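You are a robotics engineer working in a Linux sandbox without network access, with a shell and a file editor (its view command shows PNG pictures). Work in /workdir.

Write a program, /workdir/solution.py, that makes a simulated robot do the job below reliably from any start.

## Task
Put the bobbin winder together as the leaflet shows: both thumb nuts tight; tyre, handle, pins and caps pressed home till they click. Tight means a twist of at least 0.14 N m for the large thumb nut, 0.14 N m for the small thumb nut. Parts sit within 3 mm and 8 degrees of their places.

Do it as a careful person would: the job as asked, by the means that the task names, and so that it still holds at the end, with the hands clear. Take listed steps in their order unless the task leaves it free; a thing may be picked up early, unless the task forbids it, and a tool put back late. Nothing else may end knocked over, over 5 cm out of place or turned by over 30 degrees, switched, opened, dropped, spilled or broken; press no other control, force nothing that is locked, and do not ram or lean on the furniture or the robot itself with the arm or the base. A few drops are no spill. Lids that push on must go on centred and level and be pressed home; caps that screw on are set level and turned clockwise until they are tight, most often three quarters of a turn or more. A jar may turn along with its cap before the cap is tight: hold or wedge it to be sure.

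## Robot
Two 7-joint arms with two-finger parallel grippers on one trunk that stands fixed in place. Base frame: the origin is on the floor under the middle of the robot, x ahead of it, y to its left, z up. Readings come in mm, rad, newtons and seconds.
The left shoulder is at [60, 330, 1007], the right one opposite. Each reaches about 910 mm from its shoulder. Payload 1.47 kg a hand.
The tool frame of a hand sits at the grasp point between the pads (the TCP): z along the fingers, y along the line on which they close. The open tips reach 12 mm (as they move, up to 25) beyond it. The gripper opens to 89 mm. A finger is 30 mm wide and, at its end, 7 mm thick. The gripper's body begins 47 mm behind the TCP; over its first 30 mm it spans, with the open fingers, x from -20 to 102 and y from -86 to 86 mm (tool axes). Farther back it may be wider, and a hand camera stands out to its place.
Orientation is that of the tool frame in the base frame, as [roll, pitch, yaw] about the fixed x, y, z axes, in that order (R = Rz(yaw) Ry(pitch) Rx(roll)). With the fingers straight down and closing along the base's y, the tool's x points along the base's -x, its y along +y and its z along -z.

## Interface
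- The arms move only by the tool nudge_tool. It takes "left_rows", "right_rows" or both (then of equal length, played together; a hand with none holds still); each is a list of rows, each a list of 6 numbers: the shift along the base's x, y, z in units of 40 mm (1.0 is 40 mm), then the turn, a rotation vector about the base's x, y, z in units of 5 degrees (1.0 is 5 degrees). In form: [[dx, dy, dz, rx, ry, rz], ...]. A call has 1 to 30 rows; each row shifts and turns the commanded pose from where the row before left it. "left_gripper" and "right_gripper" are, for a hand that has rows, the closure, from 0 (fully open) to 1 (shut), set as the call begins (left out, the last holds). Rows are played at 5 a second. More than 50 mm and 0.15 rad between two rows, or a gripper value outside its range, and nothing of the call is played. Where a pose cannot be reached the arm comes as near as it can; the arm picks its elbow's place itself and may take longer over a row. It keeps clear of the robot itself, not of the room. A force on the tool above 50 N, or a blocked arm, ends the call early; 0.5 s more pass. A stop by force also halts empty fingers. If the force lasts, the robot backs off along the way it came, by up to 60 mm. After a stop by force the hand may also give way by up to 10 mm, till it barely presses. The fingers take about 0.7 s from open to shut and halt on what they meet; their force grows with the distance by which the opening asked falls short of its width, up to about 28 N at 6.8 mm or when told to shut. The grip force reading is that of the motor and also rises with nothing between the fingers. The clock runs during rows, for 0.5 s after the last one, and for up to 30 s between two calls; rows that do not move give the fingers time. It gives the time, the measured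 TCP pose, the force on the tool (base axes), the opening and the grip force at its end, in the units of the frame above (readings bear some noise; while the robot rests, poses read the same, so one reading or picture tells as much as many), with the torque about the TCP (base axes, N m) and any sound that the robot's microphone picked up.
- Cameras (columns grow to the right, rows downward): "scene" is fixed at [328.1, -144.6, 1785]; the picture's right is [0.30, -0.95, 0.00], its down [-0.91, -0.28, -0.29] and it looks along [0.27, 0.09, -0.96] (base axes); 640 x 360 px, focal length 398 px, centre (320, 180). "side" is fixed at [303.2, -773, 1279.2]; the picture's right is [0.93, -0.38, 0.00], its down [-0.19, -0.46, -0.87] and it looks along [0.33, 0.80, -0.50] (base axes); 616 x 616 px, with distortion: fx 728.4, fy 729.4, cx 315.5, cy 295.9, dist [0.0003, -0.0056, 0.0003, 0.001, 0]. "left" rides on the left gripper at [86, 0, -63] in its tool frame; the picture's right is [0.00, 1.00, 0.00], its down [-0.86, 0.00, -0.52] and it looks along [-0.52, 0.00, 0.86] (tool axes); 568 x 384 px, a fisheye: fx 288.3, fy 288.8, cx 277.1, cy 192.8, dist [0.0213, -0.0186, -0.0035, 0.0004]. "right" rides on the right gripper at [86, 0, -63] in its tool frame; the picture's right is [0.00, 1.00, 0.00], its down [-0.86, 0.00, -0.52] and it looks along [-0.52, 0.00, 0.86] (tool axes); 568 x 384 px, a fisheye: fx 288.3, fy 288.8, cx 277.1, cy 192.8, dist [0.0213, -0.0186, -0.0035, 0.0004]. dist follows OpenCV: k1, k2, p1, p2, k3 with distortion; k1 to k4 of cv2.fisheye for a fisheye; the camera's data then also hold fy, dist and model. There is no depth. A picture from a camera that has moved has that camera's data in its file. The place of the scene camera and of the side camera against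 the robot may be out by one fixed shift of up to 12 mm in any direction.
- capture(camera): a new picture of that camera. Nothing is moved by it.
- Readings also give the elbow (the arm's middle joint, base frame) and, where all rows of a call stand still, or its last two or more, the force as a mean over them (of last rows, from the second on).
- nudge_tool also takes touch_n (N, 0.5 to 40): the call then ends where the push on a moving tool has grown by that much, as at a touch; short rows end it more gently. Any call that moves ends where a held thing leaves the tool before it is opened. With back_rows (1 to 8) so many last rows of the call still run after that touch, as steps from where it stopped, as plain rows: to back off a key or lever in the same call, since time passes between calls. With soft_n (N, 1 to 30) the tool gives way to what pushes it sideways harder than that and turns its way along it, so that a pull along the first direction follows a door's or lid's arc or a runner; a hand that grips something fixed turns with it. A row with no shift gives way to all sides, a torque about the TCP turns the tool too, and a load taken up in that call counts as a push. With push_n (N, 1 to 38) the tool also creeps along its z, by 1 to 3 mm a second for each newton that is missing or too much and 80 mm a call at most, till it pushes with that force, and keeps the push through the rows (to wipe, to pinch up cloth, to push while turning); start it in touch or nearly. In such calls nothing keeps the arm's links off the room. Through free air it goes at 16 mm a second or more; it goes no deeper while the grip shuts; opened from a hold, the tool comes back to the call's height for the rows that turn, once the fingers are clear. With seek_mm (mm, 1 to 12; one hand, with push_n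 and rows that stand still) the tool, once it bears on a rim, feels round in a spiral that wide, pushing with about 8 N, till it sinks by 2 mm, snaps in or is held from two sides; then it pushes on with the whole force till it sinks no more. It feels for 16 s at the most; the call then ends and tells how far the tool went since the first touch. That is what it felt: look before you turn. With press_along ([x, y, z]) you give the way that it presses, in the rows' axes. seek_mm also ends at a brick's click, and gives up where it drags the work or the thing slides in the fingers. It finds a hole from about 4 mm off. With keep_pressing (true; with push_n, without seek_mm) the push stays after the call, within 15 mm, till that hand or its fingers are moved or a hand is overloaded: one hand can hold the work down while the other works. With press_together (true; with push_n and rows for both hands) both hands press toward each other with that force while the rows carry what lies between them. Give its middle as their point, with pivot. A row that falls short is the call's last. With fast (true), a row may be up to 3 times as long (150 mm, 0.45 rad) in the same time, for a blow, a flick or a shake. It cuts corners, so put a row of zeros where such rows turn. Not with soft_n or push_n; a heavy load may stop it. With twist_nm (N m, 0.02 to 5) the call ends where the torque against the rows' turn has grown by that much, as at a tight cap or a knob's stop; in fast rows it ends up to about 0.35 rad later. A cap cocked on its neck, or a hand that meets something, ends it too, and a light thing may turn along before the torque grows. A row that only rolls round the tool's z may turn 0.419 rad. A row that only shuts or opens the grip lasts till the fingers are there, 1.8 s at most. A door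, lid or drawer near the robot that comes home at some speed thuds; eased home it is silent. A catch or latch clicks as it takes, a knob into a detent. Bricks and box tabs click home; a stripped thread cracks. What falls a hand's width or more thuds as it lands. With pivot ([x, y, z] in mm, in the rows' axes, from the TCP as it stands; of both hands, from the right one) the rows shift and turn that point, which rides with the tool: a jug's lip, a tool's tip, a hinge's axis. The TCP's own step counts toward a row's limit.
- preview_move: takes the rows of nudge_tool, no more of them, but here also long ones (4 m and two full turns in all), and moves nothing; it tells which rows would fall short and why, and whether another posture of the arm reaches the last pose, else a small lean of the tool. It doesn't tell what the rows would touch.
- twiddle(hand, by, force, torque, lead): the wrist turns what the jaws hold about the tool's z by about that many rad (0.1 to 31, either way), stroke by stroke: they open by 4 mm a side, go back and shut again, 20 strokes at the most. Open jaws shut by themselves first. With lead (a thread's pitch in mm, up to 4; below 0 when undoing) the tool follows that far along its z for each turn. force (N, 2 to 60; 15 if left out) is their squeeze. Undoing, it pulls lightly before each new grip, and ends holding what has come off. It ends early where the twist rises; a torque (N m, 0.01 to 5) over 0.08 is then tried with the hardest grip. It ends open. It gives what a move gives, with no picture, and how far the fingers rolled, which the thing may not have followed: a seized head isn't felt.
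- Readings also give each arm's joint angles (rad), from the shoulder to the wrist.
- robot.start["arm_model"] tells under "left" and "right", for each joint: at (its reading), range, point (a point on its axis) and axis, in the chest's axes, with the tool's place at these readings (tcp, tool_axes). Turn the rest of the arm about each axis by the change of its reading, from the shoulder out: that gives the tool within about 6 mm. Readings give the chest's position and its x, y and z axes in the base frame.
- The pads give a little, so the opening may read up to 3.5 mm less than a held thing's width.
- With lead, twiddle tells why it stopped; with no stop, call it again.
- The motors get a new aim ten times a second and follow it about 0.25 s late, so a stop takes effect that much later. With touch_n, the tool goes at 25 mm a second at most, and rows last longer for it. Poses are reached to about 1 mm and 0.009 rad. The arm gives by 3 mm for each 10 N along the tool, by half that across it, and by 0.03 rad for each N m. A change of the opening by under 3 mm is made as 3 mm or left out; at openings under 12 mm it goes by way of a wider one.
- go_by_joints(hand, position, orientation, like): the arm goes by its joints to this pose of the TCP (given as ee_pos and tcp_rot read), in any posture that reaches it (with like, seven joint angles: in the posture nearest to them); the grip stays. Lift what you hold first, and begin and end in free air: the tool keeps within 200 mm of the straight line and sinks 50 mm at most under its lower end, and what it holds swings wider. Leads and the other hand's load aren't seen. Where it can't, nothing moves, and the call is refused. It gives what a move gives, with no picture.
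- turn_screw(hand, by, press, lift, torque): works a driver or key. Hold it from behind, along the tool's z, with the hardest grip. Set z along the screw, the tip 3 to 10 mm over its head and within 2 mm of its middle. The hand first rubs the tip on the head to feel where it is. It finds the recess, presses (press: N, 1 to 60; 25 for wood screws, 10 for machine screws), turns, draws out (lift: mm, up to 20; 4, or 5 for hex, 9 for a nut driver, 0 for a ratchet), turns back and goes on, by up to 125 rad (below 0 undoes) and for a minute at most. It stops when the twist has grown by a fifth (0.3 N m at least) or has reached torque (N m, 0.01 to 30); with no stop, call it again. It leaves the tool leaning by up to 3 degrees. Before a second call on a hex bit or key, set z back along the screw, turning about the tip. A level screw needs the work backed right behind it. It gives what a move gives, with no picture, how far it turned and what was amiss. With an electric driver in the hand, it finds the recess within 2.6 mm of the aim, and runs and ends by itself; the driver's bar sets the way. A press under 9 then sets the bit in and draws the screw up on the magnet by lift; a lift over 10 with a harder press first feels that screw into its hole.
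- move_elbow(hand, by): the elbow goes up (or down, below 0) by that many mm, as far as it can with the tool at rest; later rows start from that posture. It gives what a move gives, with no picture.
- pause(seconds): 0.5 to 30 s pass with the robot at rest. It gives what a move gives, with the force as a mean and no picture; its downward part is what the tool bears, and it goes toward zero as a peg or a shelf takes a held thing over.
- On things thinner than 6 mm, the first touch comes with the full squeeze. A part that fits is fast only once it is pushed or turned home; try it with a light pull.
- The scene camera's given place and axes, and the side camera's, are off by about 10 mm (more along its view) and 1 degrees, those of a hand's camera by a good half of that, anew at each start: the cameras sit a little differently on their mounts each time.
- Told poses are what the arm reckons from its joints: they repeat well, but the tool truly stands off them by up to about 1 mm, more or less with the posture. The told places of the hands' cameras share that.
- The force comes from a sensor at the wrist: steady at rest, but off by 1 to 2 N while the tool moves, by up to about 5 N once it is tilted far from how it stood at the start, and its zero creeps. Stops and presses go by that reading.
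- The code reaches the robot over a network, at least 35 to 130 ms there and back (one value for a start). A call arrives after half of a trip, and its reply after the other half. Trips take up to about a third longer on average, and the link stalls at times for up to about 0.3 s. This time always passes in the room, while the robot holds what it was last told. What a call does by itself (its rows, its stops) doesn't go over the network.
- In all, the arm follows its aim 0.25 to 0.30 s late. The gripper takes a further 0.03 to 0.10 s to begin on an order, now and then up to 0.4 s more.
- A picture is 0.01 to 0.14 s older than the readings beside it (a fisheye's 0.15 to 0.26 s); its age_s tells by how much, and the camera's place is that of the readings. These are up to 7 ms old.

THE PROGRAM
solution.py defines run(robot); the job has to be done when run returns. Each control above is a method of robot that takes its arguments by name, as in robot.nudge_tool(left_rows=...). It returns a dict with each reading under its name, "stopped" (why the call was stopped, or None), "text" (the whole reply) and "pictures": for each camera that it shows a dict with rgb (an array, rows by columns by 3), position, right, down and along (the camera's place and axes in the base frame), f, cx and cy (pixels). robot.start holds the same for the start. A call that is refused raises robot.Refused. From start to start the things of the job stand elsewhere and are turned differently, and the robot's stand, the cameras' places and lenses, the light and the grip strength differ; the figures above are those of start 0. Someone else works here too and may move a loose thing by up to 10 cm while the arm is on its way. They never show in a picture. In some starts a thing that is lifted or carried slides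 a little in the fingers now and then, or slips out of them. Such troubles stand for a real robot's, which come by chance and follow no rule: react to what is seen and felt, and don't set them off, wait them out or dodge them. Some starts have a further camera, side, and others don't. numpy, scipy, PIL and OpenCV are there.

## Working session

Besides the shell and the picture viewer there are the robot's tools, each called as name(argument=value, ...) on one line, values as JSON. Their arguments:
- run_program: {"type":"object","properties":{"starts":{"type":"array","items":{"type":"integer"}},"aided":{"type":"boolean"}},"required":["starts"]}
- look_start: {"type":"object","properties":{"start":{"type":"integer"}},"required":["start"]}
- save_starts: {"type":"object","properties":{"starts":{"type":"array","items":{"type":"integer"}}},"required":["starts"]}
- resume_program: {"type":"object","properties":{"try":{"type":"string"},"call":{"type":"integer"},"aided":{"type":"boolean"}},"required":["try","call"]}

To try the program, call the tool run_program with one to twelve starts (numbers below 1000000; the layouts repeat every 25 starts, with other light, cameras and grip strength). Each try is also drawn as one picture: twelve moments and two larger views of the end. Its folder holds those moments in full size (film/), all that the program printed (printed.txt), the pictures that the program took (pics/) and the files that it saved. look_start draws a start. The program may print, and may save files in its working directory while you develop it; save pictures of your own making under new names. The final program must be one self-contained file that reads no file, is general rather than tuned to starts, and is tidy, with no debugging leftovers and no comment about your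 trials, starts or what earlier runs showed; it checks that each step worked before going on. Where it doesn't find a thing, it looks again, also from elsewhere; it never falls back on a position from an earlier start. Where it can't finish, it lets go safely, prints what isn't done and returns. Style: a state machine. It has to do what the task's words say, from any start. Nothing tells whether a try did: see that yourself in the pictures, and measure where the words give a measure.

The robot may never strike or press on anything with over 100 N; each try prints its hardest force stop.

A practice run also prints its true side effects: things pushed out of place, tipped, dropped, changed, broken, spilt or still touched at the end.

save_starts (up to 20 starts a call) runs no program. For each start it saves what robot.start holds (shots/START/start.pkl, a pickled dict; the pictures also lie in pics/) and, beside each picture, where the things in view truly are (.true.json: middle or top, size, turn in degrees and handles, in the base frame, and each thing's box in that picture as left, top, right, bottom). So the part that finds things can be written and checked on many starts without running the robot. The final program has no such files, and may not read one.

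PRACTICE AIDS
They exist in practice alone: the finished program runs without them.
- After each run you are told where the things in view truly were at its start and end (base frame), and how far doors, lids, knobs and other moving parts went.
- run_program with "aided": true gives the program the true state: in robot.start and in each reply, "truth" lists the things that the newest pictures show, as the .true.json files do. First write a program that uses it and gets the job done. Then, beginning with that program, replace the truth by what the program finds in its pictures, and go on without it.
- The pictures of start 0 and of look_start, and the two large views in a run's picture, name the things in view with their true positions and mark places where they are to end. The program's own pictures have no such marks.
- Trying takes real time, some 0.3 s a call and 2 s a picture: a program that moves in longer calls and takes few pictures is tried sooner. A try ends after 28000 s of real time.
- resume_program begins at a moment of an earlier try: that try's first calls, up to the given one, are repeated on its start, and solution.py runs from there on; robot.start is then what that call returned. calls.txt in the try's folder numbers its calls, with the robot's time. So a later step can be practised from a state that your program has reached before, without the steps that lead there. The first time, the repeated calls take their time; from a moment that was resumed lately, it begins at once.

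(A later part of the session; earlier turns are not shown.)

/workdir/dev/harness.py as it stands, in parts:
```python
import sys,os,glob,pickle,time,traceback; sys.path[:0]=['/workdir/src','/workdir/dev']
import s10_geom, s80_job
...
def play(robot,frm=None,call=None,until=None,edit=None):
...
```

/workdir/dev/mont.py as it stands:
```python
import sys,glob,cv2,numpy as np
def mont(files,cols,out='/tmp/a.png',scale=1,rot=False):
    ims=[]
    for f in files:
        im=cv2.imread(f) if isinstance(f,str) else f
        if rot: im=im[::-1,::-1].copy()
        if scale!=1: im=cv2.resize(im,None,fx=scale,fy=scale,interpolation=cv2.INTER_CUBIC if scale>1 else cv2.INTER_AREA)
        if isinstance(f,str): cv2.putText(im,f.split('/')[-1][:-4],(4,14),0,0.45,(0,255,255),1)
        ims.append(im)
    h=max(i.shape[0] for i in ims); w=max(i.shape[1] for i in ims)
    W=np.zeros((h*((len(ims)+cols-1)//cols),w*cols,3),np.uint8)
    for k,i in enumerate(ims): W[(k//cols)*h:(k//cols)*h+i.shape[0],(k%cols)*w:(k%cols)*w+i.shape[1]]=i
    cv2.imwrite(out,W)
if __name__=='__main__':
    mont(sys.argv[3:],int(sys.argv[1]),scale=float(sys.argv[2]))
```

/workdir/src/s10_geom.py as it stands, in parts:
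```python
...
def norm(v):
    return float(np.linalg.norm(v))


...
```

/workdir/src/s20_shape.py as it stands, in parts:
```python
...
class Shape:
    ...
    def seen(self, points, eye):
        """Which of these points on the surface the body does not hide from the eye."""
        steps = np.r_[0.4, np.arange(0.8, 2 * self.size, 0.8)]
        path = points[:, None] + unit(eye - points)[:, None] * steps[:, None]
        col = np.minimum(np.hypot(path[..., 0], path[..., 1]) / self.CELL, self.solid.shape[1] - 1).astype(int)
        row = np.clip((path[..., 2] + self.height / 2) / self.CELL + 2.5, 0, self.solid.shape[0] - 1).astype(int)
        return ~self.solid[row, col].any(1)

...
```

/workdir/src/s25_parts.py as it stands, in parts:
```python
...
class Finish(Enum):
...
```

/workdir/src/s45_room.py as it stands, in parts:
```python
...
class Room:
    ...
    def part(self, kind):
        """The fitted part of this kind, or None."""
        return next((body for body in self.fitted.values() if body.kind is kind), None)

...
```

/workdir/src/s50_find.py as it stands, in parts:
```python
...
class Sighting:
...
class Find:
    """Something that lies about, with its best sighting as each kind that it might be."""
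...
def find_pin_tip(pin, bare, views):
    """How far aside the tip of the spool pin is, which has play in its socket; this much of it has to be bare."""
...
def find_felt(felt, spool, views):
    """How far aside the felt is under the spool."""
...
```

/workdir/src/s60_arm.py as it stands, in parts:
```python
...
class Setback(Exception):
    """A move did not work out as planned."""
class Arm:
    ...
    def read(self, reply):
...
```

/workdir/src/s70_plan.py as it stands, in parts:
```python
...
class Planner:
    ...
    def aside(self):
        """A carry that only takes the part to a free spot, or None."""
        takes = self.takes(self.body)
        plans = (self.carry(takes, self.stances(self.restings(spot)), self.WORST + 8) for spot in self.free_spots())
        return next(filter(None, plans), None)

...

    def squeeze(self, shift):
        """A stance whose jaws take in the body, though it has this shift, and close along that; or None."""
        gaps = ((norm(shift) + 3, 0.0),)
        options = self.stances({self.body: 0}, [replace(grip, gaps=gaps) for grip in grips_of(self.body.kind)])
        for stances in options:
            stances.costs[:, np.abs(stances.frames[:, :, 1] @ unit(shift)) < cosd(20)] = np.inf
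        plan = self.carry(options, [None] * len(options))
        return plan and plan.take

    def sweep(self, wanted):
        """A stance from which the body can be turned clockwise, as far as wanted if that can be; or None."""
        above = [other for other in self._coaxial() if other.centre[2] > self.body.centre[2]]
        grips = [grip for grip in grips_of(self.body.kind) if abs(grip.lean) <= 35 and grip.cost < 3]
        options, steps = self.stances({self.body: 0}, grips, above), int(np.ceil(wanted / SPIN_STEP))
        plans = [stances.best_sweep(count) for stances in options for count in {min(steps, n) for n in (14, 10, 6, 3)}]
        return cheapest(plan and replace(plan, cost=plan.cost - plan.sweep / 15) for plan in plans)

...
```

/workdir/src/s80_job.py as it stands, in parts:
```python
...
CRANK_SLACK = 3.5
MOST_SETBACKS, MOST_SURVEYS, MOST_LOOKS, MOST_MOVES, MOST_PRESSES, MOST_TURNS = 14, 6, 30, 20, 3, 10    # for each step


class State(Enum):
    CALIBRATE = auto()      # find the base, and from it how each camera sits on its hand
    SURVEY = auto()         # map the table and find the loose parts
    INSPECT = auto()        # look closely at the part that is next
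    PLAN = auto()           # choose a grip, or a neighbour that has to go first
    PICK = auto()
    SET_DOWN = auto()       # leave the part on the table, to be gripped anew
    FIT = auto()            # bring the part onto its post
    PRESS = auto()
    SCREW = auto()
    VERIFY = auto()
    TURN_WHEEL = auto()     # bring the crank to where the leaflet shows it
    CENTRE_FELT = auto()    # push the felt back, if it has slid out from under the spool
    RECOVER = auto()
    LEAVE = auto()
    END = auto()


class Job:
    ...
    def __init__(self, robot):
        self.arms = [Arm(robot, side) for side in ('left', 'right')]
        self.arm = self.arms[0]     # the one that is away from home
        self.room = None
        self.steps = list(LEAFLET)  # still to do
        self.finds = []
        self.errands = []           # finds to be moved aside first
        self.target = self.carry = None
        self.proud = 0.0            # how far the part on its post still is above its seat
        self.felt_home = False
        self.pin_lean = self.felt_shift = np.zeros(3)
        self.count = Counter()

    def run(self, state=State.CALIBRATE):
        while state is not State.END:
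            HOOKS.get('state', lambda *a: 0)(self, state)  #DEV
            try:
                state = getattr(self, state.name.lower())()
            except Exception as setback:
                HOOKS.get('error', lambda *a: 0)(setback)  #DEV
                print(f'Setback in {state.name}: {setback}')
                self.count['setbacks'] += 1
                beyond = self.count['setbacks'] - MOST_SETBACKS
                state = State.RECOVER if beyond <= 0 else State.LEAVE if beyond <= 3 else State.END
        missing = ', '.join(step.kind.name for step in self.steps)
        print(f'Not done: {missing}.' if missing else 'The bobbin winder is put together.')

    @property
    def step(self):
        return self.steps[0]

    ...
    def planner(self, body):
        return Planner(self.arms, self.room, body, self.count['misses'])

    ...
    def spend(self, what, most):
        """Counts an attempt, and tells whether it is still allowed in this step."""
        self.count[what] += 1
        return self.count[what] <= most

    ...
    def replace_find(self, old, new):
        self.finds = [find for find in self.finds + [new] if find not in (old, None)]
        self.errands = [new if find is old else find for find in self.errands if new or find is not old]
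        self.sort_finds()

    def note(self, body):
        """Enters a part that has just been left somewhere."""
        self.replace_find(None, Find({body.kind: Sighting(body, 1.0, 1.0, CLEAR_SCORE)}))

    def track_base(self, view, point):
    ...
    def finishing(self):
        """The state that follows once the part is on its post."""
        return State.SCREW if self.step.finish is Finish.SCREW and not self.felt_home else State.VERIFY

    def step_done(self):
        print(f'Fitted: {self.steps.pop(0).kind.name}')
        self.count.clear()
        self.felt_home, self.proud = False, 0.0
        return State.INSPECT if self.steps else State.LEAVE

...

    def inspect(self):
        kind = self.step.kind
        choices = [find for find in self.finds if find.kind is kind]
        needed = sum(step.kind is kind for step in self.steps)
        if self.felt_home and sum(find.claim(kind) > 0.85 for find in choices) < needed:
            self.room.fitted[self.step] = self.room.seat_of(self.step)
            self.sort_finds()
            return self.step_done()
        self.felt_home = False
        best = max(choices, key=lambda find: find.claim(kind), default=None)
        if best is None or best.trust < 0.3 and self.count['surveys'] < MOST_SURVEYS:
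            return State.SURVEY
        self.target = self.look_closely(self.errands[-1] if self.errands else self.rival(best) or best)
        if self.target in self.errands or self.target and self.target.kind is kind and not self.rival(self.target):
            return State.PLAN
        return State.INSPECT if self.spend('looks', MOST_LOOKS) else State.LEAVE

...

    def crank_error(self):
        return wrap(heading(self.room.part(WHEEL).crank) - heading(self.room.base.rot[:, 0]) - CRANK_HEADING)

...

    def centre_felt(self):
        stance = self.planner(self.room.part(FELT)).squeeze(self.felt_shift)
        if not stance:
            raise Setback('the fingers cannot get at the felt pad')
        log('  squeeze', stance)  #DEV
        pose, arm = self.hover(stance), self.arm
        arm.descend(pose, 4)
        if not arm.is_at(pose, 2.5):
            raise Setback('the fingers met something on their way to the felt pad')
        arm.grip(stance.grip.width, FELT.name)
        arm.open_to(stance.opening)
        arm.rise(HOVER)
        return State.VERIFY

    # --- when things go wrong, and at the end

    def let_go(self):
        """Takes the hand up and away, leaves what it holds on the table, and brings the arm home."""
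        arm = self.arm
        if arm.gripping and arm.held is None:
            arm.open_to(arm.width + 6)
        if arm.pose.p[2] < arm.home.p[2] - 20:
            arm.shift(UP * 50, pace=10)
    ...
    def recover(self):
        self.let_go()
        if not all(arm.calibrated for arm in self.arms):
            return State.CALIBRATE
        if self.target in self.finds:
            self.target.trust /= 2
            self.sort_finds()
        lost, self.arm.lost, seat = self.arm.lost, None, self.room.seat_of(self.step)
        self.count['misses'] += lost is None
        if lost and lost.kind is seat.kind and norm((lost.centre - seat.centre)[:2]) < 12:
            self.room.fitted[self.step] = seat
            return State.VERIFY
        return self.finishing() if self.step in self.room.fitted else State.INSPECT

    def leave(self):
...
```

```bash
cd /workdir; cat src/s50_find.py
```

```text
from s45_room import *
# ----------------------------------------------------------------------------
# Finding things on the table
# ----------------------------------------------------------------------------

LEAST_SCORE, CLEAR_SCORE = 5.0, 18.0


class Mosaic:
    """The table from above, put together from many views."""

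    CELL = 2.0

    def __init__(self, views, room):
        x, y, _ = room.base.p
        self.grid = ground_grid((x - 330, x + 260), (y - 720, y + 720), room.table + BOARD_THICK, self.CELL)
        sums, weights = np.zeros(self.grid.shape[:2] + (5,)), np.zeros(self.grid.shape[:2])
        for view in views:
            uv = view.project(self.grid)
            steepness = (view.eye.p[2] - self.grid[..., 2]) / np.linalg.norm(view.eye.p - self.grid, axis=-1)
            shown = (sample(view.usable(), uv) == 255) & (steepness > 0.62)
            nearest = ndimage.distance_transform_edt(~shown, return_distances=False, return_indices=True)
            rgb = sample(cv2.blur(view.rgb, (2, 2)), uv + 0.5)[tuple(nearest)]
            tones = self._tones(rgb)
            oddness = np.linalg.norm(tones - self._tones(cv2.medianBlur(rgb, 23)), axis=2) / 0.2
            soft = cv2.GaussianBlur(tones, (0, 0), 1.0)
            slope = np.linalg.norm(cv2.morphologyEx(soft, cv2.MORPH_GRADIENT, np.ones((3, 3), np.uint8)), axis=2)
            layers = np.dstack([tones[..., :2] - view.cast, np.minimum(oddness, 1.5), slope, rgb.min(2) > GLARE])
            weight = shown * steepness ** 40
            sums += weight[..., None] * layers
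            weights += weight
        sums = (sums / (weights[..., None] + 1e-30)).astype(np.float32)
        self.known, self.hue = weights > 0, sums[..., :2]
        self.oddness, self.slope, self.glare = np.moveaxis(sums[..., 2:], 2, 0)

    @staticmethod
    def _tones(rgb):
        return np.dstack([hue_of(rgb), 0.5 * np.log(rgb.mean(2, dtype=np.float32) + 8)])

    def at(self, image, points):
        return sample(image, ((points[..., :2] - self.grid[0, 0, :2]) / self.CELL)[..., ::-1])

    def covered_by(self, top, half):
        return (np.abs(top.into(self.grid)[..., :2]) < half).all(-1)

    def board(self, side):
        """The top of the board on this side (a mask), or None."""
        wood = cv2.GaussianBlur((Colour.BOARD.likeness(self.hue) * side).astype(np.float32), (0, 0), 1.0)
        rim = np.array([[t, s][::way] for way in (1, -1) for s in (1, -1) for t in np.linspace(-0.9, 0.9, 30)])
        outward = np.trunc(rim)

        def contrast(x, reach):
            top = Pose(np.r_[x[:2], 0], turn([0, 0, x[2]]))
            rings = np.array([np.c_[rim * BOARD_HALF + step * outward, np.zeros(len(rim))] for step in (-reach, reach)])
            inside, outside = self.at(wood, top.out(rings)).mean(1)
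            return inside - outside

        mass = cv2.blur(wood, (int(2 * BOARD_HALF.min() / self.CELL),) * 2, borderType=cv2.BORDER_CONSTANT)
        middle = self.grid[np.unravel_index(mass.argmax(), mass.shape)]
        x = np.r_[middle[:2], 0]
        for reach, turning in ((20, 10), (12, 4), (6, 2), (4, 1), (3, 0.4), (3, 0.2)):
            steps = np.array(list(itertools.product(range(-2, 3), repeat=3))) * [2 * turning, 2 * turning, turning]
            scores = np.array([contrast(x + step, reach) for step in steps])
            x = x + steps[scores > scores.max() - 0.004].mean(0)
        return Pose(np.r_[x[:2], middle[2]], turn([0, 0, x[2]])) if contrast(x, 5) > 0.3 else None

    def top(self, room):
        """Where the table's top is bare, or bears only boards and parts."""
        plates = self.covered_by(room.base, BASE_HALF + 8)
        for top, _ in room.boards:
            plates |= self.covered_by(top, BOARD_HALF + 8)
        around = (cv2.dilate(plates.astype(np.uint8), disc_kernel(20)) > 0) & ~plates & self.known
        bare = np.linalg.norm(self.hue - np.median(self.hue[around], 0), axis=2) < 0.25
        bare &= self.slope < 0.045 + np.median(self.slope[around])
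        top = (plates | (bare | (Colour.RED.likeness(self.hue) > 0.6)) & self.known).astype(np.uint8)
        labels = ndimage.label(cv2.morphologyEx(top, cv2.MORPH_OPEN, disc_kernel(3)))[0]
        top = ndimage.binary_fill_holes(np.isin(labels, labels[plates & (labels > 0)])).astype(np.uint8)
        return cv2.morphologyEx(top, cv2.MORPH_CLOSE, disc_kernel(20)) > 0

    def peaks(self, kind, area):
        """Places in the area that stand out in the colours of this kind."""
        likeness = np.max([0.5 * self.glare] + [colour.likeness(self.hue) for colour in kind.colours], 0)
        plain = kind.shape.radius < 20
        score = likeness * (np.maximum(self.oddness - 0.25, 0) if plain else 1.0) * area
        score = cv2.GaussianBlur(score.astype(np.float32), (0, 0), max(0.5 * kind.shape.radius, 4) / self.CELL)
        tops = (score == cv2.dilate(score, disc_kernel(5))) & (score > 0.025)
        return self.grid[tops][np.argsort(-score[tops])]


def map_room(mosaic, room):
    """Enters the boards, the table's edge and the bulky things; gives the area where parts may lie."""
    aside = room.base.into(mosaic.grid)[..., 1]
    boards = zip((mosaic.board(aside > 0), mosaic.board(aside < 0)), BOARD_PEGS)
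    room.boards = [(top, pegs) for top, pegs in boards if top is not None]
    top = mosaic.top(room)
    room.front = float(np.median(mosaic.grid[top.argmax(0), 0, 0][top.any(0)]))
    beyond = ~top & mosaic.known & (mosaic.grid[..., 0] > room.front + 40)
    beyond = cv2.morphologyEx(beyond.astype(np.uint8), cv2.MORPH_OPEN, disc_kernel(5)) > 0
    depth = ndimage.distance_transform_edt(~top) * mosaic.CELL
    room.bulky = np.c_[mosaic.grid[beyond][:, :2], room.table + np.minimum(6 + 1.9 * depth[beyond], 320)]
    return (cv2.dilate(top.astype(np.uint8), disc_kernel(6)) > 0) & ~beyond


@cache
def attitudes(kind):
    """Directions of the axis in which a loose part of this kind may be found, by families."""
    shape, families = kind.shape, []
    for tilt in shape.rests:
        if kind.reversible and tilt > 91:
            continue
        if 0 < tilt < 180:
            span = 180 if kind.reversible and tilt > 89 else 360
            yaws = np.linspace(0, span, int(np.ceil(np.radians(span) * shape.size / 4)), endpoint=False)
            families.append([level(yaw) * sind(tilt) + UP * cosd(tilt) for yaw in yaws])
        else:
            lean = min(28, np.degrees(np.arctan(BOARD_THICK / shape.radius)))
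            families.append([UP * cosd(tilt)])
            families.append([level(yaw) * sind(lean) + UP * cosd(tilt - lean) for yaw in range(0, 360, 45)])
    return families


def patches_at(views, room, point, half, count=4):
    """Cut-outs from the nearest views, in which the edges of the base and of the boards do not count."""
    showing = [view for view in views if view.shows(point[None])[0]]
    patches = [Patch(view, point, half) for view in sorted(showing, key=lambda view: norm(view.eye.p - point))[:count]]
    for patch in patches:
        patch.ignore(room.rims())
    return patches


@dataclass(eq=False)
class Sighting:
    body: Body
    match: float
    colour: float
    score: float


def unrest(body, ground):
    """By how many mm the body misses lying at rest on the ground, be it too deep or without support."""
    points = body.points()[::5]
    clearance = points[:, 2] - ground.under(points, 2)
    offsets = (points - body.centre - body.shape.balance * body.axis)[:, :2]
    sides = offsets @ np.array([level(a)[:2] for a in range(0, 360, 45)]).T > 2.5
    floating = np.where(sides, clearance[:, None], np.inf).min(0).max()
    return max(floating, -(points[:, 2] - ground.under(points, -4)).min(), 0)


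def sighting(kind, patches, fit, ground, trust):
    """Weighs a fit by its outline, its colour, and by whether the body would rest there."""
    flip = -1 if kind.reversible and fit.axis[2] < 0 else 1
    body = Body(kind.shape, fit.centre, flip * fit.axis, kind)
    colour = colour_share(kind, patches, fit)
    doubt = np.clip(0.22 * (unrest(body, ground) - 1.0), 0, 0.55)
    if ground.under(body.centre, -7) > ground.floor + BASE_THICK - 1:
        trust *= 0.65   # the lettering on the base passes for many things
    return Sighting(body, fit.match, colour, trust * (fit.evidence + 6) * min(colour / 0.35, 1) * (1 - doubt))


def laid_flat(shape, fit, table):
    """The nearest pose in which the shape lies on the table, or a whole number of boards above it."""
    tilt = min(shape.rests, key=lambda tilt: abs(tilt - angle(fit.axis, UP)))
    axis = level(heading(fit.axis)) * sind(tilt) + UP * cosd(tilt)
    boards = max(np.round((fit.centre[2] - shape.depth(axis) - table) / BOARD_THICK), 0)
    return Fit(np.r_[fit.centre[:2], table + boards * BOARD_THICK + shape.depth(axis)], axis)


def settle(kind, patches, starts, ground):
    """The best sighting that these rough fits lead to, free or laid flat; nothing could prop up a very slight tilt."""
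    shape, found = kind.shape, []
    for start in starts:
        free = refine(shape, patches, start, (2.0, 1.4, 1.0, 0.8))
        level_start = laid_flat(shape, free, ground.floor)
        flat = refine(shape, patches, level_start, (1.4, 1.0, 0.8), (3, 3, 0.25), 0.1)
        if abs(level_start.axis[2]) > 0.99 and angle(free.axis, level_start.axis) < min(150 / shape.radius, 12):
            free = refine(shape, patches, Fit(free.centre, level_start.axis), (1.0, 0.8), lean=0.1)
        found += [sighting(kind, patches, free, ground, 0.9), sighting(kind, patches, flat, ground, 1.0)]
    return max(found, key=lambda seen: seen.score, default=None)


def sight(kind, patches, spot, reach, ground):
    """The best sighting of this kind with its bulk within reach of the spot, or None."""
    shape, steps = kind.shape, np.linspace(-reach, reach, 2 * int(reach / 2) + 1)
    lifts = np.arange(ground.under(spot, -12), ground.under(spot, 12) + 10, 4)[:8]
    shifts = np.array(list(itertools.product(spot[0] + steps, spot[1] + steps, lifts)))

    def rough(axis):
        centres = shifts + UP * shape.depth(axis) - shape.balance * axis * [1, 1, 0]
        scores = scan(shape, patches, centres, axis)
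        return Fit(centres[scores.argmax()], axis, evidence=scores.max() / len(patches))

    def best(axes):
        return sorted(map(rough, axes), key=lambda fit: -fit.evidence)

    starts = []
    for family in attitudes(kind):
        fits = best(family)
        starts += fits[:1] + [fit for fit in fits if angle(fit.axis, fits[0].axis) > 120][:1]
    if shape.height > 30:
        for axis in [start.axis for start in starts if abs(start.axis[2]) < 0.6]:
            starts += best(level(heading(axis) + yaw) * sind(angle(axis, UP) + tip) + UP * cosd(angle(axis, UP) + tip)
                           for yaw in (-3, 0, 3) for tip in (-16, -9, 9, 16))[:1]
    least = max(0.6 * max(start.evidence for start in starts), 2)
    return settle(kind, patches, [start for start in starts if start.evidence > least], ground)


def overlap(first, second):
    """Whether two bodies claim the same room, more than by touching."""
    if norm(first.centre - second.centre) > first.shape.size + second.shape.size:
        return False
    for a, b in ((first, second), (second, first)):
        offsets = a.points()[::11] - b.centre
        along = offsets @ b.axis
        aside = np.sqrt(np.maximum((offsets ** 2).sum(1) - along ** 2, 0))
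        if np.mean(aside < b.shape.girth(along, 1.0)) > 0.25:
            return True
    return False


@dataclass(eq=False)
class Find:
    """Something that lies about, with its best sighting as each kind that it might be."""

    sightings: dict
    kind: Kind = None   # what it is taken for
    close: bool = False  # whether it has been seen from near by
    trust: float = 1.0  # sinks when it cannot be picked up

    @property
    def best(self):
        return max(self.sightings.values(), key=lambda seen: seen.score)

    @property
    def body(self):
        return self.sightings.get(self.kind, self.best).body

    def claim(self, kind):
        """How well it passes for this kind: 1 for a clear sighting that no other kind beats."""
        score = self.sightings[kind].score if kind in self.sightings else 0.0
        return self.trust * score / max(self.best.score, CLEAR_SCORE)


def gather(sightings, room):
    """Puts sightings of the same thing together, and leaves out those of what is on the base already."""
    finds = []
    for seen in sorted((seen for seen in sightings if seen and seen.score > LEAST_SCORE), key=lambda seen: -seen.score):
        if not any(overlap(body, seen.body) for body in room.mounted()):
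            find = next((find for find in finds if overlap(find.best.body, seen.body)), None)
            if find is None:
                finds.append(Find({seen.body.kind: seen}))
            else:
                find.sightings.setdefault(seen.body.kind, seen)
    return finds


def identify(finds, kinds):
    """Shares out the kinds, one for each part that is still loose, in the way that suits the finds best."""
    claims = np.array([[find.claim(kind) for kind in kinds] for find in finds]).reshape(len(finds), len(kinds))
    for find in finds:
        find.kind = None
    for row, col in zip(*linear_sum_assignment(-claims)):
        finds[row].kind = kinds[col] if claims[row, col] > 0 else None


def find_parts(views, mosaic, area, room, kinds):
    """Looks for these kinds at the most striking places first, and farther down the list for those still wanting."""
    ground = room.relief(room.base.p, np.array([400, 800]), without=room.loose)
    sightings, finds, wanting = [], [], list(dict.fromkeys(kinds))
    for first, last in ((0, 14), (14, 40), (40, 100)):
        for kind in wanting:
            reach = 8 + 0.15 * kind.shape.height
            for spot in mosaic.peaks(kind, area)[first:last]:
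                patches = patches_at(views, room, spot, kind.shape.size + abs(kind.shape.balance) + reach + 16)
                if len(patches) > 1:
                    sightings.append(sight(kind, patches, spot, reach, ground))
        finds = gather(sightings, room)
        identify(finds, kinds)
        wanting = [kind for kind in wanting
                   if sum(find.kind is kind and find.claim(kind) > 0.85 for find in finds) < kinds.count(kind)]
    return finds


def find_again(find, views, room, kinds):
    """What close views show where the find was, tried as every kind of a like colour; None if nothing is there."""
    old = find.body
    spot = old.centre + old.shape.balance * old.axis
    ground = room.relief(spot, 150, without=room.loose)
    alike = [kind for kind in dict.fromkeys(kinds) if kind in find.sightings or set(kind.colours) & set(old.kind.colours)]
    sightings = []
    for kind in alike:
        patches = patches_at(views, room, spot, kind.shape.size + abs(kind.shape.balance) + 30)
        if len(patches) > 1:
            before = [seen.body for seen in find.sightings.values() if seen.body.kind is kind]
            sightings += [sight(kind, patches, spot, 14, ground), settle(kind, patches, before, ground)]
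    others = [body for body in room.loose if body is not old]
    fresh = [new for new in gather(sightings, room) if not any(overlap(new.best.body, body) for body in others)]
    return min(fresh, key=lambda new: norm(new.best.body.centre - old.centre) / 4 - new.claim(old.kind) * 10, default=None)


def find_crank(wheel, views, with_handle, offsets):
    """The wheel's crank as it is best seen, at one of these angles from where it was thought to be, and the match."""
    patches = [Patch(view, wheel.centre, 65) for view in views]
    start = across(wheel.axis)[0] if wheel.crank is None else wheel.crank
    shape = HANDLE.shape if with_handle else CRANK_PIN
    fits = []
    for offset in offsets:
        crank = turn(wheel.axis * offset) @ start
        foot = replace(wheel, crank=crank).crank_pin().foot
        fits.append((crank, judge(shape, patches, foot + wheel.axis * shape.height / 2, wheel.axis).match))
    return max(fits, key=lambda fit: fit[1])


def find_on_post(step, seat, views):
    """The best sighting of the step's part anywhere between its seat and the top of its post."""
    way = step.entry - step.seat
    patches = [Patch(view, seat.centre + UP * way / 2, seat.shape.size + way / 2 + 8) for view in views]
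    fits = [refine(seat.shape, patches, Fit(seat.centre + UP * lift, UP), (1.8, 1.2, 1.0, 0.8), (0.7, 0.7, 1.5), 1.0)
            for lift in np.arange(0, way + 2, 2.5)]
    if step.finish is Finish.CLICK:
        axes = [level(yaw) * sind(tilt) + UP * cosd(tilt) for tilt in (3.5, 7, 10.5) for yaw in range(0, 360, 30)]
        fits += [refine(seat.shape, patches, Fit(seat.foot + UP * 4 + axis * seat.shape.height / 2, axis),
                        (1.8, 1.2, 1.0, 0.8), (1.0, 1.0, 1.5), 2.0) for axis in axes]
    found = [Sighting(replace(seat, centre=fit.centre, axis=fit.axis), fit.match, colour_share(seat.kind, patches, fit),
                      fit.evidence + 6) for fit in fits]
    log('   on post', [(round(s.body.centre[2] - seat.centre[2], 1), round(angle(s.body.axis, UP)), round(s.match, 2), round(s.colour, 2)) for s in found[:1] + sorted(found, key=lambda s: -s.score)[:1]])  #DEV
    return max(found, key=lambda seen: seen.score * min(seen.colour / 0.35, 1) * (1.3 if seen is found[0] else 1))


def find_pin_tip(pin, bare, views):
    """How far aside the tip of the spool pin is, which has play in its socket; this much of it has to be bare."""
    stem, height = rod(2.5, bare, 0.8), pin.shape.height
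    patches = [Patch(view, pin.foot + UP * (height - bare / 2), bare / 2 + 14) for view in views]
    axes = [UP] + [unit(UP + 0.035 * level(yaw)) for yaw in range(0, 360, 60)]
    fit = max((refine(stem, patches, Fit(pin.foot + axis * (height - bare / 2), axis), spread=(1, 1, 0.5), lean=2)
               for axis in axes), key=lambda fit: fit.evidence)
    log('   tip', fit.centre + fit.axis * bare / 2 - pin.foot - UP * height, '%.2f' % fit.match)  #DEV
    return (fit.centre + fit.axis * bare / 2 - pin.foot) * [1, 1, 0] * (fit.match > 0.25)


def find_felt(felt, spool, views):
    """How far aside the felt is under the spool."""
    patches = [Patch(view, felt.centre, felt.shape.size + 16) for view in views]
    for patch in patches:
        patch.hide(spool.points()[::20])
    shifts = [np.zeros(3)] + [9 * level(yaw) for yaw in range(0, 360, 20)]
    fits = [refine(felt.shape, patches, Fit(felt.centre + shift, UP), spread=(2, 2, 0.3), lean=1) for shift in shifts]
    scores = [(fit.evidence + 6) * min(colour_share(FELT, patches, fit) / 0.5, 1) for fit in fits]
    log('   felt', [(round(norm(fits[i].centre - felt.centre), 1), round(fits[i].match, 2), round(fits[i].evidence), round(colour_share(FELT, patches, fits[i]), 2)) for i in (0, max(range(len(fits)), key=lambda i: scores[i] - 99 * (norm(fits[i].centre - felt.centre) < 5)))])  #DEV
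    return (fits[np.argmax(scores)].centre - felt.centre) * [1, 1, 0]
```

```bash
cd /workdir; cat src/s45_room.py; sed -n 150,400p runs/036_start28/out.txt | cut -c1-200 | tail -40
```

```text
from s35_base import *
from s40_kin import *
# ----------------------------------------------------------------------------
# The room as a map of heights, and the hand as a cloud of points
# ----------------------------------------------------------------------------

BOARD_HALF = np.array([130.0, 120.0])
BOARD_THICK = 8.0
PEG, SOCKET = rod(3.5, 7, 0.8), tube(3, 8, 12)
BOSS = Shape([(0, 0), (6, 0), (6, 8), (2.5, 8), (2.5, 14), (0, 14)])
BOARD_PEGS = (
    {(-95, -85): BOSS, (-95, -25): BOSS, (-95, 30): PEG, (-20, -70): BOSS, (-20, 0): PEG,
     (75, -70): SOCKET, (75, 0): PEG, (75, 70): SOCKET},
    {(-95, 87): PEG, (-95, 25): PEG, (-95, -89): PEG, (-25, 87): PEG, (-25, 25): PEG, (65, -48): PEG},
)


@dataclass(eq=False)
class Body:
    """A turned thing in the room; a part of the kit has a kind, and a wheel also the direction of its crank."""

    shape: Shape
    centre: np.ndarray
    axis: np.ndarray
    kind: Kind = None
    crank: np.ndarray = None

    @property
    def foot(self):
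        return self.centre - self.axis * self.shape.height / 2

    def moved(self, pose):
        crank = None if self.crank is None else pose.rot @ self.crank
        return Body(self.shape, pose.out(self.centre), pose.rot @ self.axis, self.kind, crank)

    def crank_pin(self):
        centre = self.foot + CRANK_RADIUS * self.crank + (WHEEL_FACE + CRANK_PIN.height / 2) * self.axis
        return Body(CRANK_PIN, centre, self.axis)

    def points(self):
        points = place(self.shape.skin, self.centre, self.axis)
        return points if self.crank is None else np.r_[points, self.crank_pin().points()]


def standing(shape, pose, spot, lift=0.0, kind=None):
    """A body that stands at this spot of a level frame."""
    return Body(shape, pose.out([*spot, lift + shape.height / 2]), UP, kind)


class Relief:
    """Heights on a millimetre grid round a place."""

    def __init__(self, middle, half, floor):
        self.corner, self.floor = np.round(np.asarray(middle[:2]) - half), floor
        self.heights = np.full((2 * np.broadcast_to(half, 2)).astype(int), floor, np.float32)
        self.grown = {}

    def cells(self, points):
        index = (points[..., :2] - self.corner + 0.5).astype(np.int32)
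        return (np.clip(index[..., 0], 0, self.heights.shape[0] - 1),
                np.clip(index[..., 1], 0, self.heights.shape[1] - 1))

    def add_points(self, points):
        np.maximum.at(self.heights, self.cells(points), points[:, 2].astype(np.float32))
        return self

    def add_plate(self, top, half):
        corners = top.out(rectangle(half))
        mask = np.zeros(self.heights.shape, np.uint8)
        cv2.fillConvexPoly(mask, np.round((corners[:, :2] - self.corner)[:, ::-1] * 16).astype(np.int32), 1, shift=4)
        self.heights[mask > 0] = np.maximum(self.heights[mask > 0], top.p[2])

    def under(self, points, margin=0):
        """The greatest height within this margin of each point; the least, for a margin below 0."""
        if margin not in self.grown:
            self.grown[margin] = (cv2.dilate if margin >= 0 else cv2.erode)(self.heights, disc_kernel(abs(margin)))
        return self.grown[margin][self.cells(points)]

    def gap(self, points, margin):
        """How far the lowest of these points (along the last axis but one) stays above the heights."""
        return (points[..., 2] - self.under(points, margin)).min(-1)


class Room:
    """All that is known of the work place."""

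    def __init__(self, base):
        self.base = base
        self.table = base.p[2] - BASE_THICK
        self.boards = []        # (pose of the top, pegs)
        self.bulky = np.zeros((0, 3))
        self.front = -np.inf    # where the table ends toward the robot
        self.loose = []
        self.fixtures = [standing(shape, base, spot) for spot, shape in FIXTURES.items()]
        self.fitted = {}        # step: body

    def mounted(self):
        return self.fixtures + list(self.fitted.values())

    def move_base(self, base):
        for body in self.mounted():
            vars(body).update(vars(body.moved(base @ self.base.inverse())))
        self.base = base

    def part(self, kind):
        """The fitted part of this kind, or None."""
        return next((body for body in self.fitted.values() if body.kind is kind), None)

    def seat_of(self, step):
        """The step's part as it is to end; the handle goes where the wheel's crank is."""
        post = step.post
        if post is CRANK_POST and self.part(WHEEL):
            post = self.base.into(self.part(WHEEL).crank_pin().centre)[:2]
        return standing(step.kind.shape, self.base, post, step.seat, step.kind)

    def pegs(self):
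        return [standing(shape, top, spot) for top, pegs in self.boards for spot, shape in pegs.items()]

    def rims(self):
        """The corners of the rectangles that the base and the boards show."""
        rims = [self.base.out(rectangle(half, z)) for half, z in ((LINE_HALF, 0), (BASE_HALF, 0), (BASE_HALF, -BASE_THICK))]
        return rims + [top.out(rectangle(BOARD_HALF, z)) for top, _ in self.boards for z in (0, -BOARD_THICK)]

    def ground(self, middle, half):
        """The table with the boards and the base's plate."""
        relief = Relief(middle, half, self.table)
        for top, _ in self.boards:
            relief.add_plate(top, BOARD_HALF)
        relief.add_plate(self.base, BASE_HALF)
        return relief

    def relief(self, middle, half=280, without=()):
        relief = self.ground(middle, half)
        inside = (np.abs(self.bulky[:, :2] - middle[:2]) < half).all(1)
        for shift in itertools.product((0, 1), (0, 1), (0,)):
            relief.add_points(self.bulky[inside] + shift)
        for body in self.mounted() + self.pegs() + self.loose:
            if body not in without and (np.abs(body.centre[:2] - middle[:2]) < half).all():
                relief.add_points(body.points())
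        return relief

    def overview(self):
        return self.relief(self.base.p, np.array([450, 850]))


def prism(outline, half, spacing):
    """Points on a prism: its outline (n x 2) gives the last two coordinates, and it spans +-half in the first."""
    outline = np.array(outline, float)
    rim = np.concatenate([np.linspace(a, b, int(np.ceil(norm(b - a) / spacing)), endpoint=False)
                          for a, b in zip(outline, np.roll(outline, -1, 0))])
    grid = np.stack(np.meshgrid(*(np.arange(lo, hi, spacing) for lo, hi in zip(rim.min(0), rim.max(0)))), -1)
    face = np.array([p for p in grid.reshape(-1, 2)
                     if cv2.pointPolygonTest(outline.astype(np.float32), tuple(p), True) > spacing / 2]).reshape(-1, 2)
    layers = np.linspace(-half, half, int(np.ceil(2 * half / spacing)) + 1)
    return np.concatenate([np.c_[np.full(len(rim), x), rim] for x in layers]
                          + [np.c_[np.full(len(face), x), face] for x in (-half, half)])


PAD_HALF, PAD_LENGTH = 16.0, 38.0
FINGER = np.r_[prism([(0, 0), (7, 0), (7, -PAD_LENGTH), (0, -PAD_LENGTH)], PAD_HALF, 3.6),
               prism([(8, -8), (12, -8), (12, -PAD_LENGTH), (8, -PAD_LENGTH)], 11, 4.5)]
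KNUCKLE = prism([(7, -38), (18, -38), (32, -60), (53, -72), (12, -72)], 17, 10)
HOUSING = np.concatenate([
    prism([(-26, -47), (26, -47), (38, -85), (38, -155), (-38, -155), (-38, -85)], 52, 14),
    prism([(-36, -84), (-59, -84), (-59, -122), (-36, -122)], 17, 12),
    prism([(78, -84), (101, -71), (111, -92), (89, -105), (38, -135), (38, -110)], 20, 10),
    prism([(-45, -155), (45, -155), (45, -290), (-45, -290)], 45, 30)])[:, [1, 0, 2]]


@lru_cache(64)
def hand_points(width):
    """Points of the fingers, and of the rest of the hand, in the tool's frame."""
    shift = np.array([0, width / 2, tip_reach(width)])
    fingers, knuckles = (np.r_[part + shift, (part + shift) * [1, -1, 1]] for part in (FINGER, KNUCKLE))
    return fingers, np.r_[knuckles, HOUSING]
Setback in CENTRE_FELT: the fingers did not get hold of the felt pad
RECOVER #1590 spool cap t=2233 cpu=17
VERIFY #1594 spool cap t=2240 cpu=17
    #1595 tcp [-336.2  390.8  266.5] F [ 0.1  0.7 -0.7] w 0.0  
   base 62 [737.24  90.52 755.82] 0.03
   on post [(1.2, 1, 0.64, 0.8), (1.3, 2, 0.64, 0.8)]
   tip [ 2.64  0.02 -0.05] 0.05
   felt [(3.0, 0.14, -12, 0.52), (9.4, 0.55, 18, 0.62)]
CENTRE_FELT #1602 spool cap t=2250 cpu=18
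  squeeze [l l10 to27 y0 top o58 c2.7]
   base 56 [737.18  90.52 755.82] 0.08
    #1610 tcp [30.4 91.6 51.1] F [ 0.   0.9 -0.5] w 58.0 {'touch_n': 6} 
    #1611 tcp [30.6 92.7 44.7] F [-0.4  0.7 -0.4] w 58.0 {'touch_n': 4} 
    #1612 tcp [31.2 85.9 46.8] F [ 1.6 -4.9 -0.1] w 38.9  
Setback in CENTRE_FELT: the fingers did not get hold of the felt pad
RECOVER #1612 spool cap t=2269 cpu=19
VERIFY #1616 spool cap t=2276 cpu=19
    #1617 tcp [-336.8  390.   266.2] F [-0.5  0.6 -0.5] w 0.0  
   base 56 [736.89  90.27 755.82] 0.07
   on post [(1.1, 0, 0.6, 0.85), (1.2, 0, 0.61, 0.85)]
   tip [-1.38  2.4  -0.04] 0.01
   felt [(2.9, 0.21, -5, 0.46), (9.6, 0.55, 16, 0.63)]
CENTRE_FELT #1626 spool cap t=2287 cpu=20
  squeeze [l l10 to35 y0 top o59 c2.6]
   base 59 [736.99  90.45 755.82] 0.12
    #1632 tcp [22.7 89.1 48.6] F [-0.3  0.4 -0.4] w 59.0 {'touch_n': 6} 
    #1633 tcp [23.5 89.5 43.7] F [-0.5  1.  -0.4] w 59.0 {'touch_n': 4} 
    #1634 tcp [25.6 83.9 46.4] F [ 3.7 -5.1 -0.7] w 38.9  
Setback in CENTRE_FELT: the fingers did not get hold of the felt pad
RECOVER #1634 spool cap t=2303 cpu=21
VERIFY #1638 spool cap t=2310 cpu=21
    #1639 tcp [-336.   390.   266.5] F [-0.2  0.5 -0.6] w 0.0  
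   base 56 [737.03  90.22 755.82] 0.1
   on post [(0.6, 1, 0.67, 0.83), (0.6, 1, 0.67, 0.83)]
   tip [ 1.67  2.81 -0.12] 0.03
   felt [(2.0, 0.17, -10, 0.35), (9.9, 0.61, 19, 0.65)]
Fitted: spool cap
LEAVE #1645  t=2321 cpu=22
The bobbin winder is put together.
END t=2328 cpu=22
```

```bash
cd /workdir; cp -r src /tmp/src_bak036; python - <<'E'
import re
p='src/s80_job.py'; s=open(p).read()
s=s.replace('felt_home','seated')
s=s.replace("""    CENTRE_FELT = auto()    # push the felt back, if it has slid out from under the spool
""","""    TAKE_OFF = auto()       # lift a part that sits wrongly off its post, to be fitted anew
""")
s=s.replace("""        self.seated = False
        self.pin_lean = self.felt_shift = np.zeros(3)
        self.count = Counter()
""","""        self.seated = False         # whether the hand has felt it go home
        self.pin_lean = np.zeros(3)
        self.misfits = []           # steps whose parts have to come off again, the uppermost last
        self.redone = Counter()
        self.flaws = []
        self.count = Counter()
""")
s=s.replace("""        missing = ', '.join(step.kind.name for step in self.steps)
        print(f'Not done: {missing}.' if missing else 'The bobbin winder is put together.')
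""","""        undone = '; '.join(self.flaws + [f'the {step.kind.name} is not fitted' for step in self.steps])
        print(f'Not done: {undone}.' if undone else 'The bobbin winder is put together.')
""")
s=s.replace("""    def inspect(self):
        kind = self.step.kind
""","""    def inspect(self):
        if self.misfits:
            return State.TAKE_OFF
        kind = self.step.kind
""")
old=s[s.index("        if self.proud > 3 and not (self.seated"):s.index("    def crank_error(self):")]
new='''        if self.proud > 3 and not (self.seated and step.finish is Finish.CLICK):
            room.fitted[step] = seen.body
            return self.redo([step], f'the {step.kind.name} is not all the way down')
        if step.post in (WHEEL_POST, CRANK_POST) and room.part(WHEEL) and abs(self.crank_error()) > CRANK_SLACK:
            if self.spend('turns', MOST_TURNS):
                return State.TURN_WHEEL
            if step.kind is HANDLE:
                self.flaws.append('the crank does not point as in the leaflet')
        if step.finish is Finish.CLICK and not self.seated:
            self.flaws.append(f'the {step.kind.name} has not clicked')
        if step.kind in (SPOOL_PIN, FELT, SPOOL):
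            self.pin_lean = find_pin_tip(room.part(SPOOL_PIN), 9 if step.kind is SPOOL else 50, views)
        if step.kind is SPOOL:
            felt, shift = room.part(FELT), find_felt(room.part(FELT), seat, views)
            if norm(shift) > 4:
                felt.centre = felt.centre + shift
                return self.redo([other for other in LEAFLET if other.kind in (FELT, SPOOL)], 'the felt pad is off centre')
        return self.step_done()

    def redo(self, steps, flaw):
        """Has the parts of these steps taken off and fitted anew, unless that has been tried often enough."""
        self.redone[flaw] += 1
        if self.redone[flaw] > MOST_REDOS:
            self.flaws.append(flaw)
            return self.step_done()
        print(f'To be fitted anew: {flaw}')
        self.steps[:1] = self.misfits = steps
        self.seated, self.proud, self.count['presses'] = False, 0.0, 0
        return State.TAKE_OFF

    def take_off(self):
        body = self.room.fitted[self.misfits[-1]]
        self.carry = self.planner(body).aside()
        if not self.carry:
            raise Setback(f'the fingers cannot get at the {body.kind.name}')
        del self.room.fitted[self.misfits.pop()]
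        self.target = self.note(body)
        return State.PICK

'''
s=s.replace(old,new)
old=s[s.index("    def centre_felt(self):"):s.index("    # --- when things go wrong")]
s=s.replace(old,'')
s=s.replace("""        self.replace_find(None, Find({body.kind: Sighting(body, 1.0, 1.0, CLEAR_SCORE)}))
""","""        find = Find({body.kind: Sighting(body, 1.0, 1.0, CLEAR_SCORE)})
        self.replace_find(None, find)
        return find
""")
s=s.replace('''"""Enters a part that has just been left somewhere."""''','''"""Enters a part whose place is known, and gives its find."""''')
s=s.replace("""MOST_SETBACKS, MOST_SURVEYS, MOST_LOOKS, MOST_MOVES, MOST_PRESSES, MOST_TURNS = 14, 6, 30, 20, 3, 10    # for each step
""","""MOST_SETBACKS, MOST_SURVEYS, MOST_LOOKS, MOST_MOVES = 14, 6, 30, 20     # for each step
MOST_PRESSES, MOST_TURNS, MOST_REDOS = 3, 10, 2
""")
open(p,'w').write(s)
p='src/s70_plan.py'; s=open(p).read()
old=s[s.index("    def squeeze(self, shift):"):s.index("    def sweep(self, wanted):")]
s=s.replace(old,''); open(p,'w').write(s)
E
cat > solution.py <<'E'
import sys; sys.path.insert(0,'/workdir/dev')
from harness import *
def run(robot):
    def edit(job,state): job.pin_lean=np.zeros(3); job.seated=job.felt_home; job.misfits=[]; job.redone=Counter(); job.flaws=[]
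    play(robot,frm=(29,28),call=1333,edit=edit)
E
grep -n "self.steps\[:1\]" src/s80_job.py
```

```text
586:        self.steps[:1] = self.misfits = steps
```

```bash
cd /workdir; python - <<'E'
p='src/s80_job.py'; s=open(p).read()
s=s.replace("        self.steps[:1] = self.misfits = steps\n","        self.steps[:1], self.misfits = steps, steps\n")
s=s.replace("        return self.finishing() if self.step in self.room.fitted else State.INSPECT\n","        return self.finishing() if self.step in self.room.fitted and not self.misfits else State.INSPECT\n")
open(p,'w').write(s)
E
python -c "import sys; sys.path[:0]=['src','dev']; import harness"
```

```text
(no output)
```

resume_program(try="029_start28", call=1333)

```text
start 28: the program ran to its end; ended at 2585 s after 596 calls; force stops 0; side effects: none; picture: runs/037_start28/film.png
truly, at the start (base frame, mm): brass spacer middle [613.0, -12.0, 745.0], turned 63.0 degrees; brass spacer middle [830.0, 112.0, 745.0], turned 41.0 degrees; bobbin spindle middle [623.0, 107.0, 761.0], turned -121.0 degrees; brass bobbin middle [594.0, -350.0, 746.0], turned 106.0 degrees; drive wheel middle [720.0, -304.0, 761.0], turned -160.0 degrees; tension disc middle [598.0, 289.0, 758.0], turned -88.0 degrees; tension disc middle [596.0, 349.0, 758.0], turned -88.0 degrees; tension spring middle [747.0, 321.0, 754.0], turned 114.0 degrees; felt pad middle [672.0, 306.0, 758.0], turned -88.0 degrees; cotton spool middle [765.0, 379.0, 769.0], turned -88.0 degrees; rubber tyre middle [522.0, -289.0, 744.0], turned -13.0 degrees; bobbin cap middle [672.0, -160.0, 755.0], turned -90.0 degrees; large thumb nut middle [679.0, -394.0, 747.0], turned -112.0 degrees; crank handle middle [609.0, 60.0, 748.0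], turned -99.0 degrees; small thumb nut middle [634.0, 543.0, 746.0], turned -7.0 degrees; spool pin middle [781.0, 250.0, 751.0], turned -29.0 degrees
truly, at the end (base frame, mm): brass spacer middle [735.0, 91.0, 761.0], turned 72.0 degrees; bobbin spindle middle [735.0, 91.0, 787.0], turned -136.0 degrees; brass bobbin middle [735.0, 91.0, 793.0], turned 138.0 degrees; drive wheel middle [736.0, 31.0, 779.0], turned -89.0 degrees; tension disc middle [701.0, 149.0, 773.0], turned 100.0 degrees; tension disc middle [701.0, 148.0, 768.0], turned -11.0 degrees; tension spring middle [701.0, 148.0, 782.0], turned 26.0 degrees; felt pad middle [576.0, 190.0, 761.0], turned 52.0 degrees; cotton spool middle [608.0, 90.0, 761.0], turned -119.0 degrees; rubber tyre middle [735.0, 91.0, 773.0], turned 17.0 degrees; bobbin cap middle [672.0, -160.0, 755.0], turned -90.0 degrees; large thumb nut middle [736.0, 31.0, 798.0], turned -64.0 degrees; crank handle middle [737.0, -2.0, 796.0], turned -165.0 degrees; small thumb nut middle [701.0, 148.0, 794.0], turned -12.0 degrees; spool pin middle [570.0, 203.0, 748.0], turned -133.0 degrees; spool cap middle [670.0, 376.0, 754.0], turned -88.0 degrees
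```

```bash
cd /workdir; cut -c1-220 runs/037_start28/out.txt | head -90
```

```text
VERIFY #1333 cotton spool t=0 cpu=0
    #1335 tcp [ 28.4  92.5 135.6] F [-0.3  1.1 -0.3] w 0.0  
   base 55 [737.14  90.12 755.82] 0.06
   on post [(0.5, 2, 0.65, 0.71), (0.5, 2, 0.65, 0.71)]
   tip [ 1.3  -1.29 -0.25] 0.37
   felt [(2.1, 0.13, -14, 0.14), (11.0, 0.41, 8, 0.56)]
To be fitted anew: the felt pad is off centre
TAKE_OFF #1342 felt pad t=1893 cpu=1
PICK #1342 felt pad t=1893 cpu=2
  carry 0.2 grip 0.0 [l l10 to-3 y0 top o36 c0.1] [l l10 to1 y0 top o36 c0.1]
   hover [1.15 0.54 0.02] 0.51 54
    #1350 tcp [28.6 93.3 81.7] F [ 0.2  0.9 -0.3] w 36.0 {'touch_n': 6} 
    #1351 tcp [28.4 93.1 75.5] F [-0.1  0.9 -0.5] w 36.0 {'touch_n': 4} 
    #1352 tcp [28.6 93.  75.3] F [0.3 0.8 1.3] w 28.1  
SET_DOWN #1353 felt pad t=1910 cpu=2
    #1357 foot [-129.9   -0.4   -9.9] F [-0.5  0.6 -0.4] w 27.7 {'touch_n': 4.5} 
    #1358 foot [-129.5    0.3  -16.3] F [-0.1  0.7 -0.3] w 27.7 {'touch_n': 2.5} stopped in row 10 (left hand): TOUCH
INSPECT #1360 felt pad t=1921 cpu=2
TAKE_OFF #1360 felt pad t=1921 cpu=2
PICK #1360 felt pad t=1921 cpu=3
  carry 6.5 grip 4.8 [l l10 to-47 y0 top o42 c1.2] [l l10 to-27 y0 top o42 c0.5]
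   hover [-1.03  0.17  0.11] 0.56 44
    #1368 tcp [37.3 75.5 55.8] F [-0.5  0.8 -0.3] w 41.8 {'touch_n': 6} 
    #1369 tcp [37.2 74.9 48.9] F [-0.4  0.7 -0.4] w 41.8 {'touch_n': 4} 
    #1370 tcp [37.2 74.9 49. ] F [-1.   1.   0.3] w 33.1  
    #1371 foot [27.9 79.2 52.4] F [ -0.5  -2.  -17.2] w 33.1  
    #1372 foot [38.1 85.  82.8] F [-0.2  0.7 -0.9] w 33.1  heard: pop
Setback in PICK: the left arm fell short: None
RECOVER #1372 felt pad t=1938 cpu=3
    #1376 foot [-129.7   66.4    4.1] F [-0.4  0.4 -1.1] w 33.1 {'touch_n': 4.5} stopped in row 8 (left hand): TOUCH
INSPECT #1379 felt pad t=1950 cpu=4
    #1380 tcp [-336.8  390.6  265.7] F [-0.5  0.6 -0.5] w 0.0  
   nothing at felt pad [607. 156. 744.]
INSPECT #1391 felt pad t=1966 cpu=4
SURVEY #1391 felt pad t=1966 cpu=4
    #1438 tcp [-349.8 -562.5  266. ] F [ 0.1 -0.3 -0.7] w 0.0  
   find cotton spool [608.  90. 761.] tilt 0 cotton_spool:76
   find spool cap [670. 376. 753.] tilt 0 spool_cap:54
   find bobbin cap [ 672. -160.  755.] tilt 0 bobbin_cap:40
INSPECT #1474 felt pad t=2052 cpu=15
SURVEY #1474 felt pad t=2052 cpu=15
   find cotton spool [608.  90. 761.] tilt 0 cotton_spool:68
   find spool cap [670. 376. 753.] tilt 0 spool_cap:53
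   find bobbin cap [ 672. -160.  755.] tilt 0 bobbin_cap:34
INSPECT #1571 felt pad t=2168 cpu=27
SURVEY #1571 felt pad t=2168 cpu=27
   find cotton spool [608.  90. 761.] tilt 0 cotton_spool:78
   find spool cap [670. 376. 753.] tilt 0 spool_cap:56
   find bobbin cap [ 672. -160.  755.] tilt 0 bobbin_cap:42
INSPECT #1651 felt pad t=2256 cpu=37
SURVEY #1651 felt pad t=2256 cpu=37
   find cotton spool [608.  90. 761.] tilt 0 cotton_spool:68 spool_cap:7
   find spool cap [670. 376. 753.] tilt 0 spool_cap:51
   find bobbin cap [ 672. -160.  755.] tilt 0 bobbin_cap:35
INSPECT #1749 felt pad t=2374 cpu=49
SURVEY #1749 felt pad t=2374 cpu=49
   find cotton spool [608.  90. 761.] tilt 0 cotton_spool:76 spool_cap:6
   find spool cap [670. 376. 753.] tilt 0 spool_cap:54
   find bobbin cap [ 672. -160.  755.] tilt 0 bobbin_cap:43
INSPECT #1828 felt pad t=2460 cpu=60
SURVEY #1828 felt pad t=2460 cpu=60
   find cotton spool [608.  90. 761.] tilt 0 cotton_spool:71 spool_cap:5
   find spool cap [670. 376. 753.] tilt 0 spool_cap:51
   find bobbin cap [ 672. -160.  755.] tilt 0 bobbin_cap:34
INSPECT #1925 felt pad t=2571 cpu=71
SURVEY #1925 felt pad t=2571 cpu=71
LEAVE #1925 felt pad t=2571 cpu=71
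Not done: the felt pad is not fitted; the cotton spool is not fitted; the bobbin cap is not fitted; the spool cap is not fitted.
END t=2585 cpu=71
```

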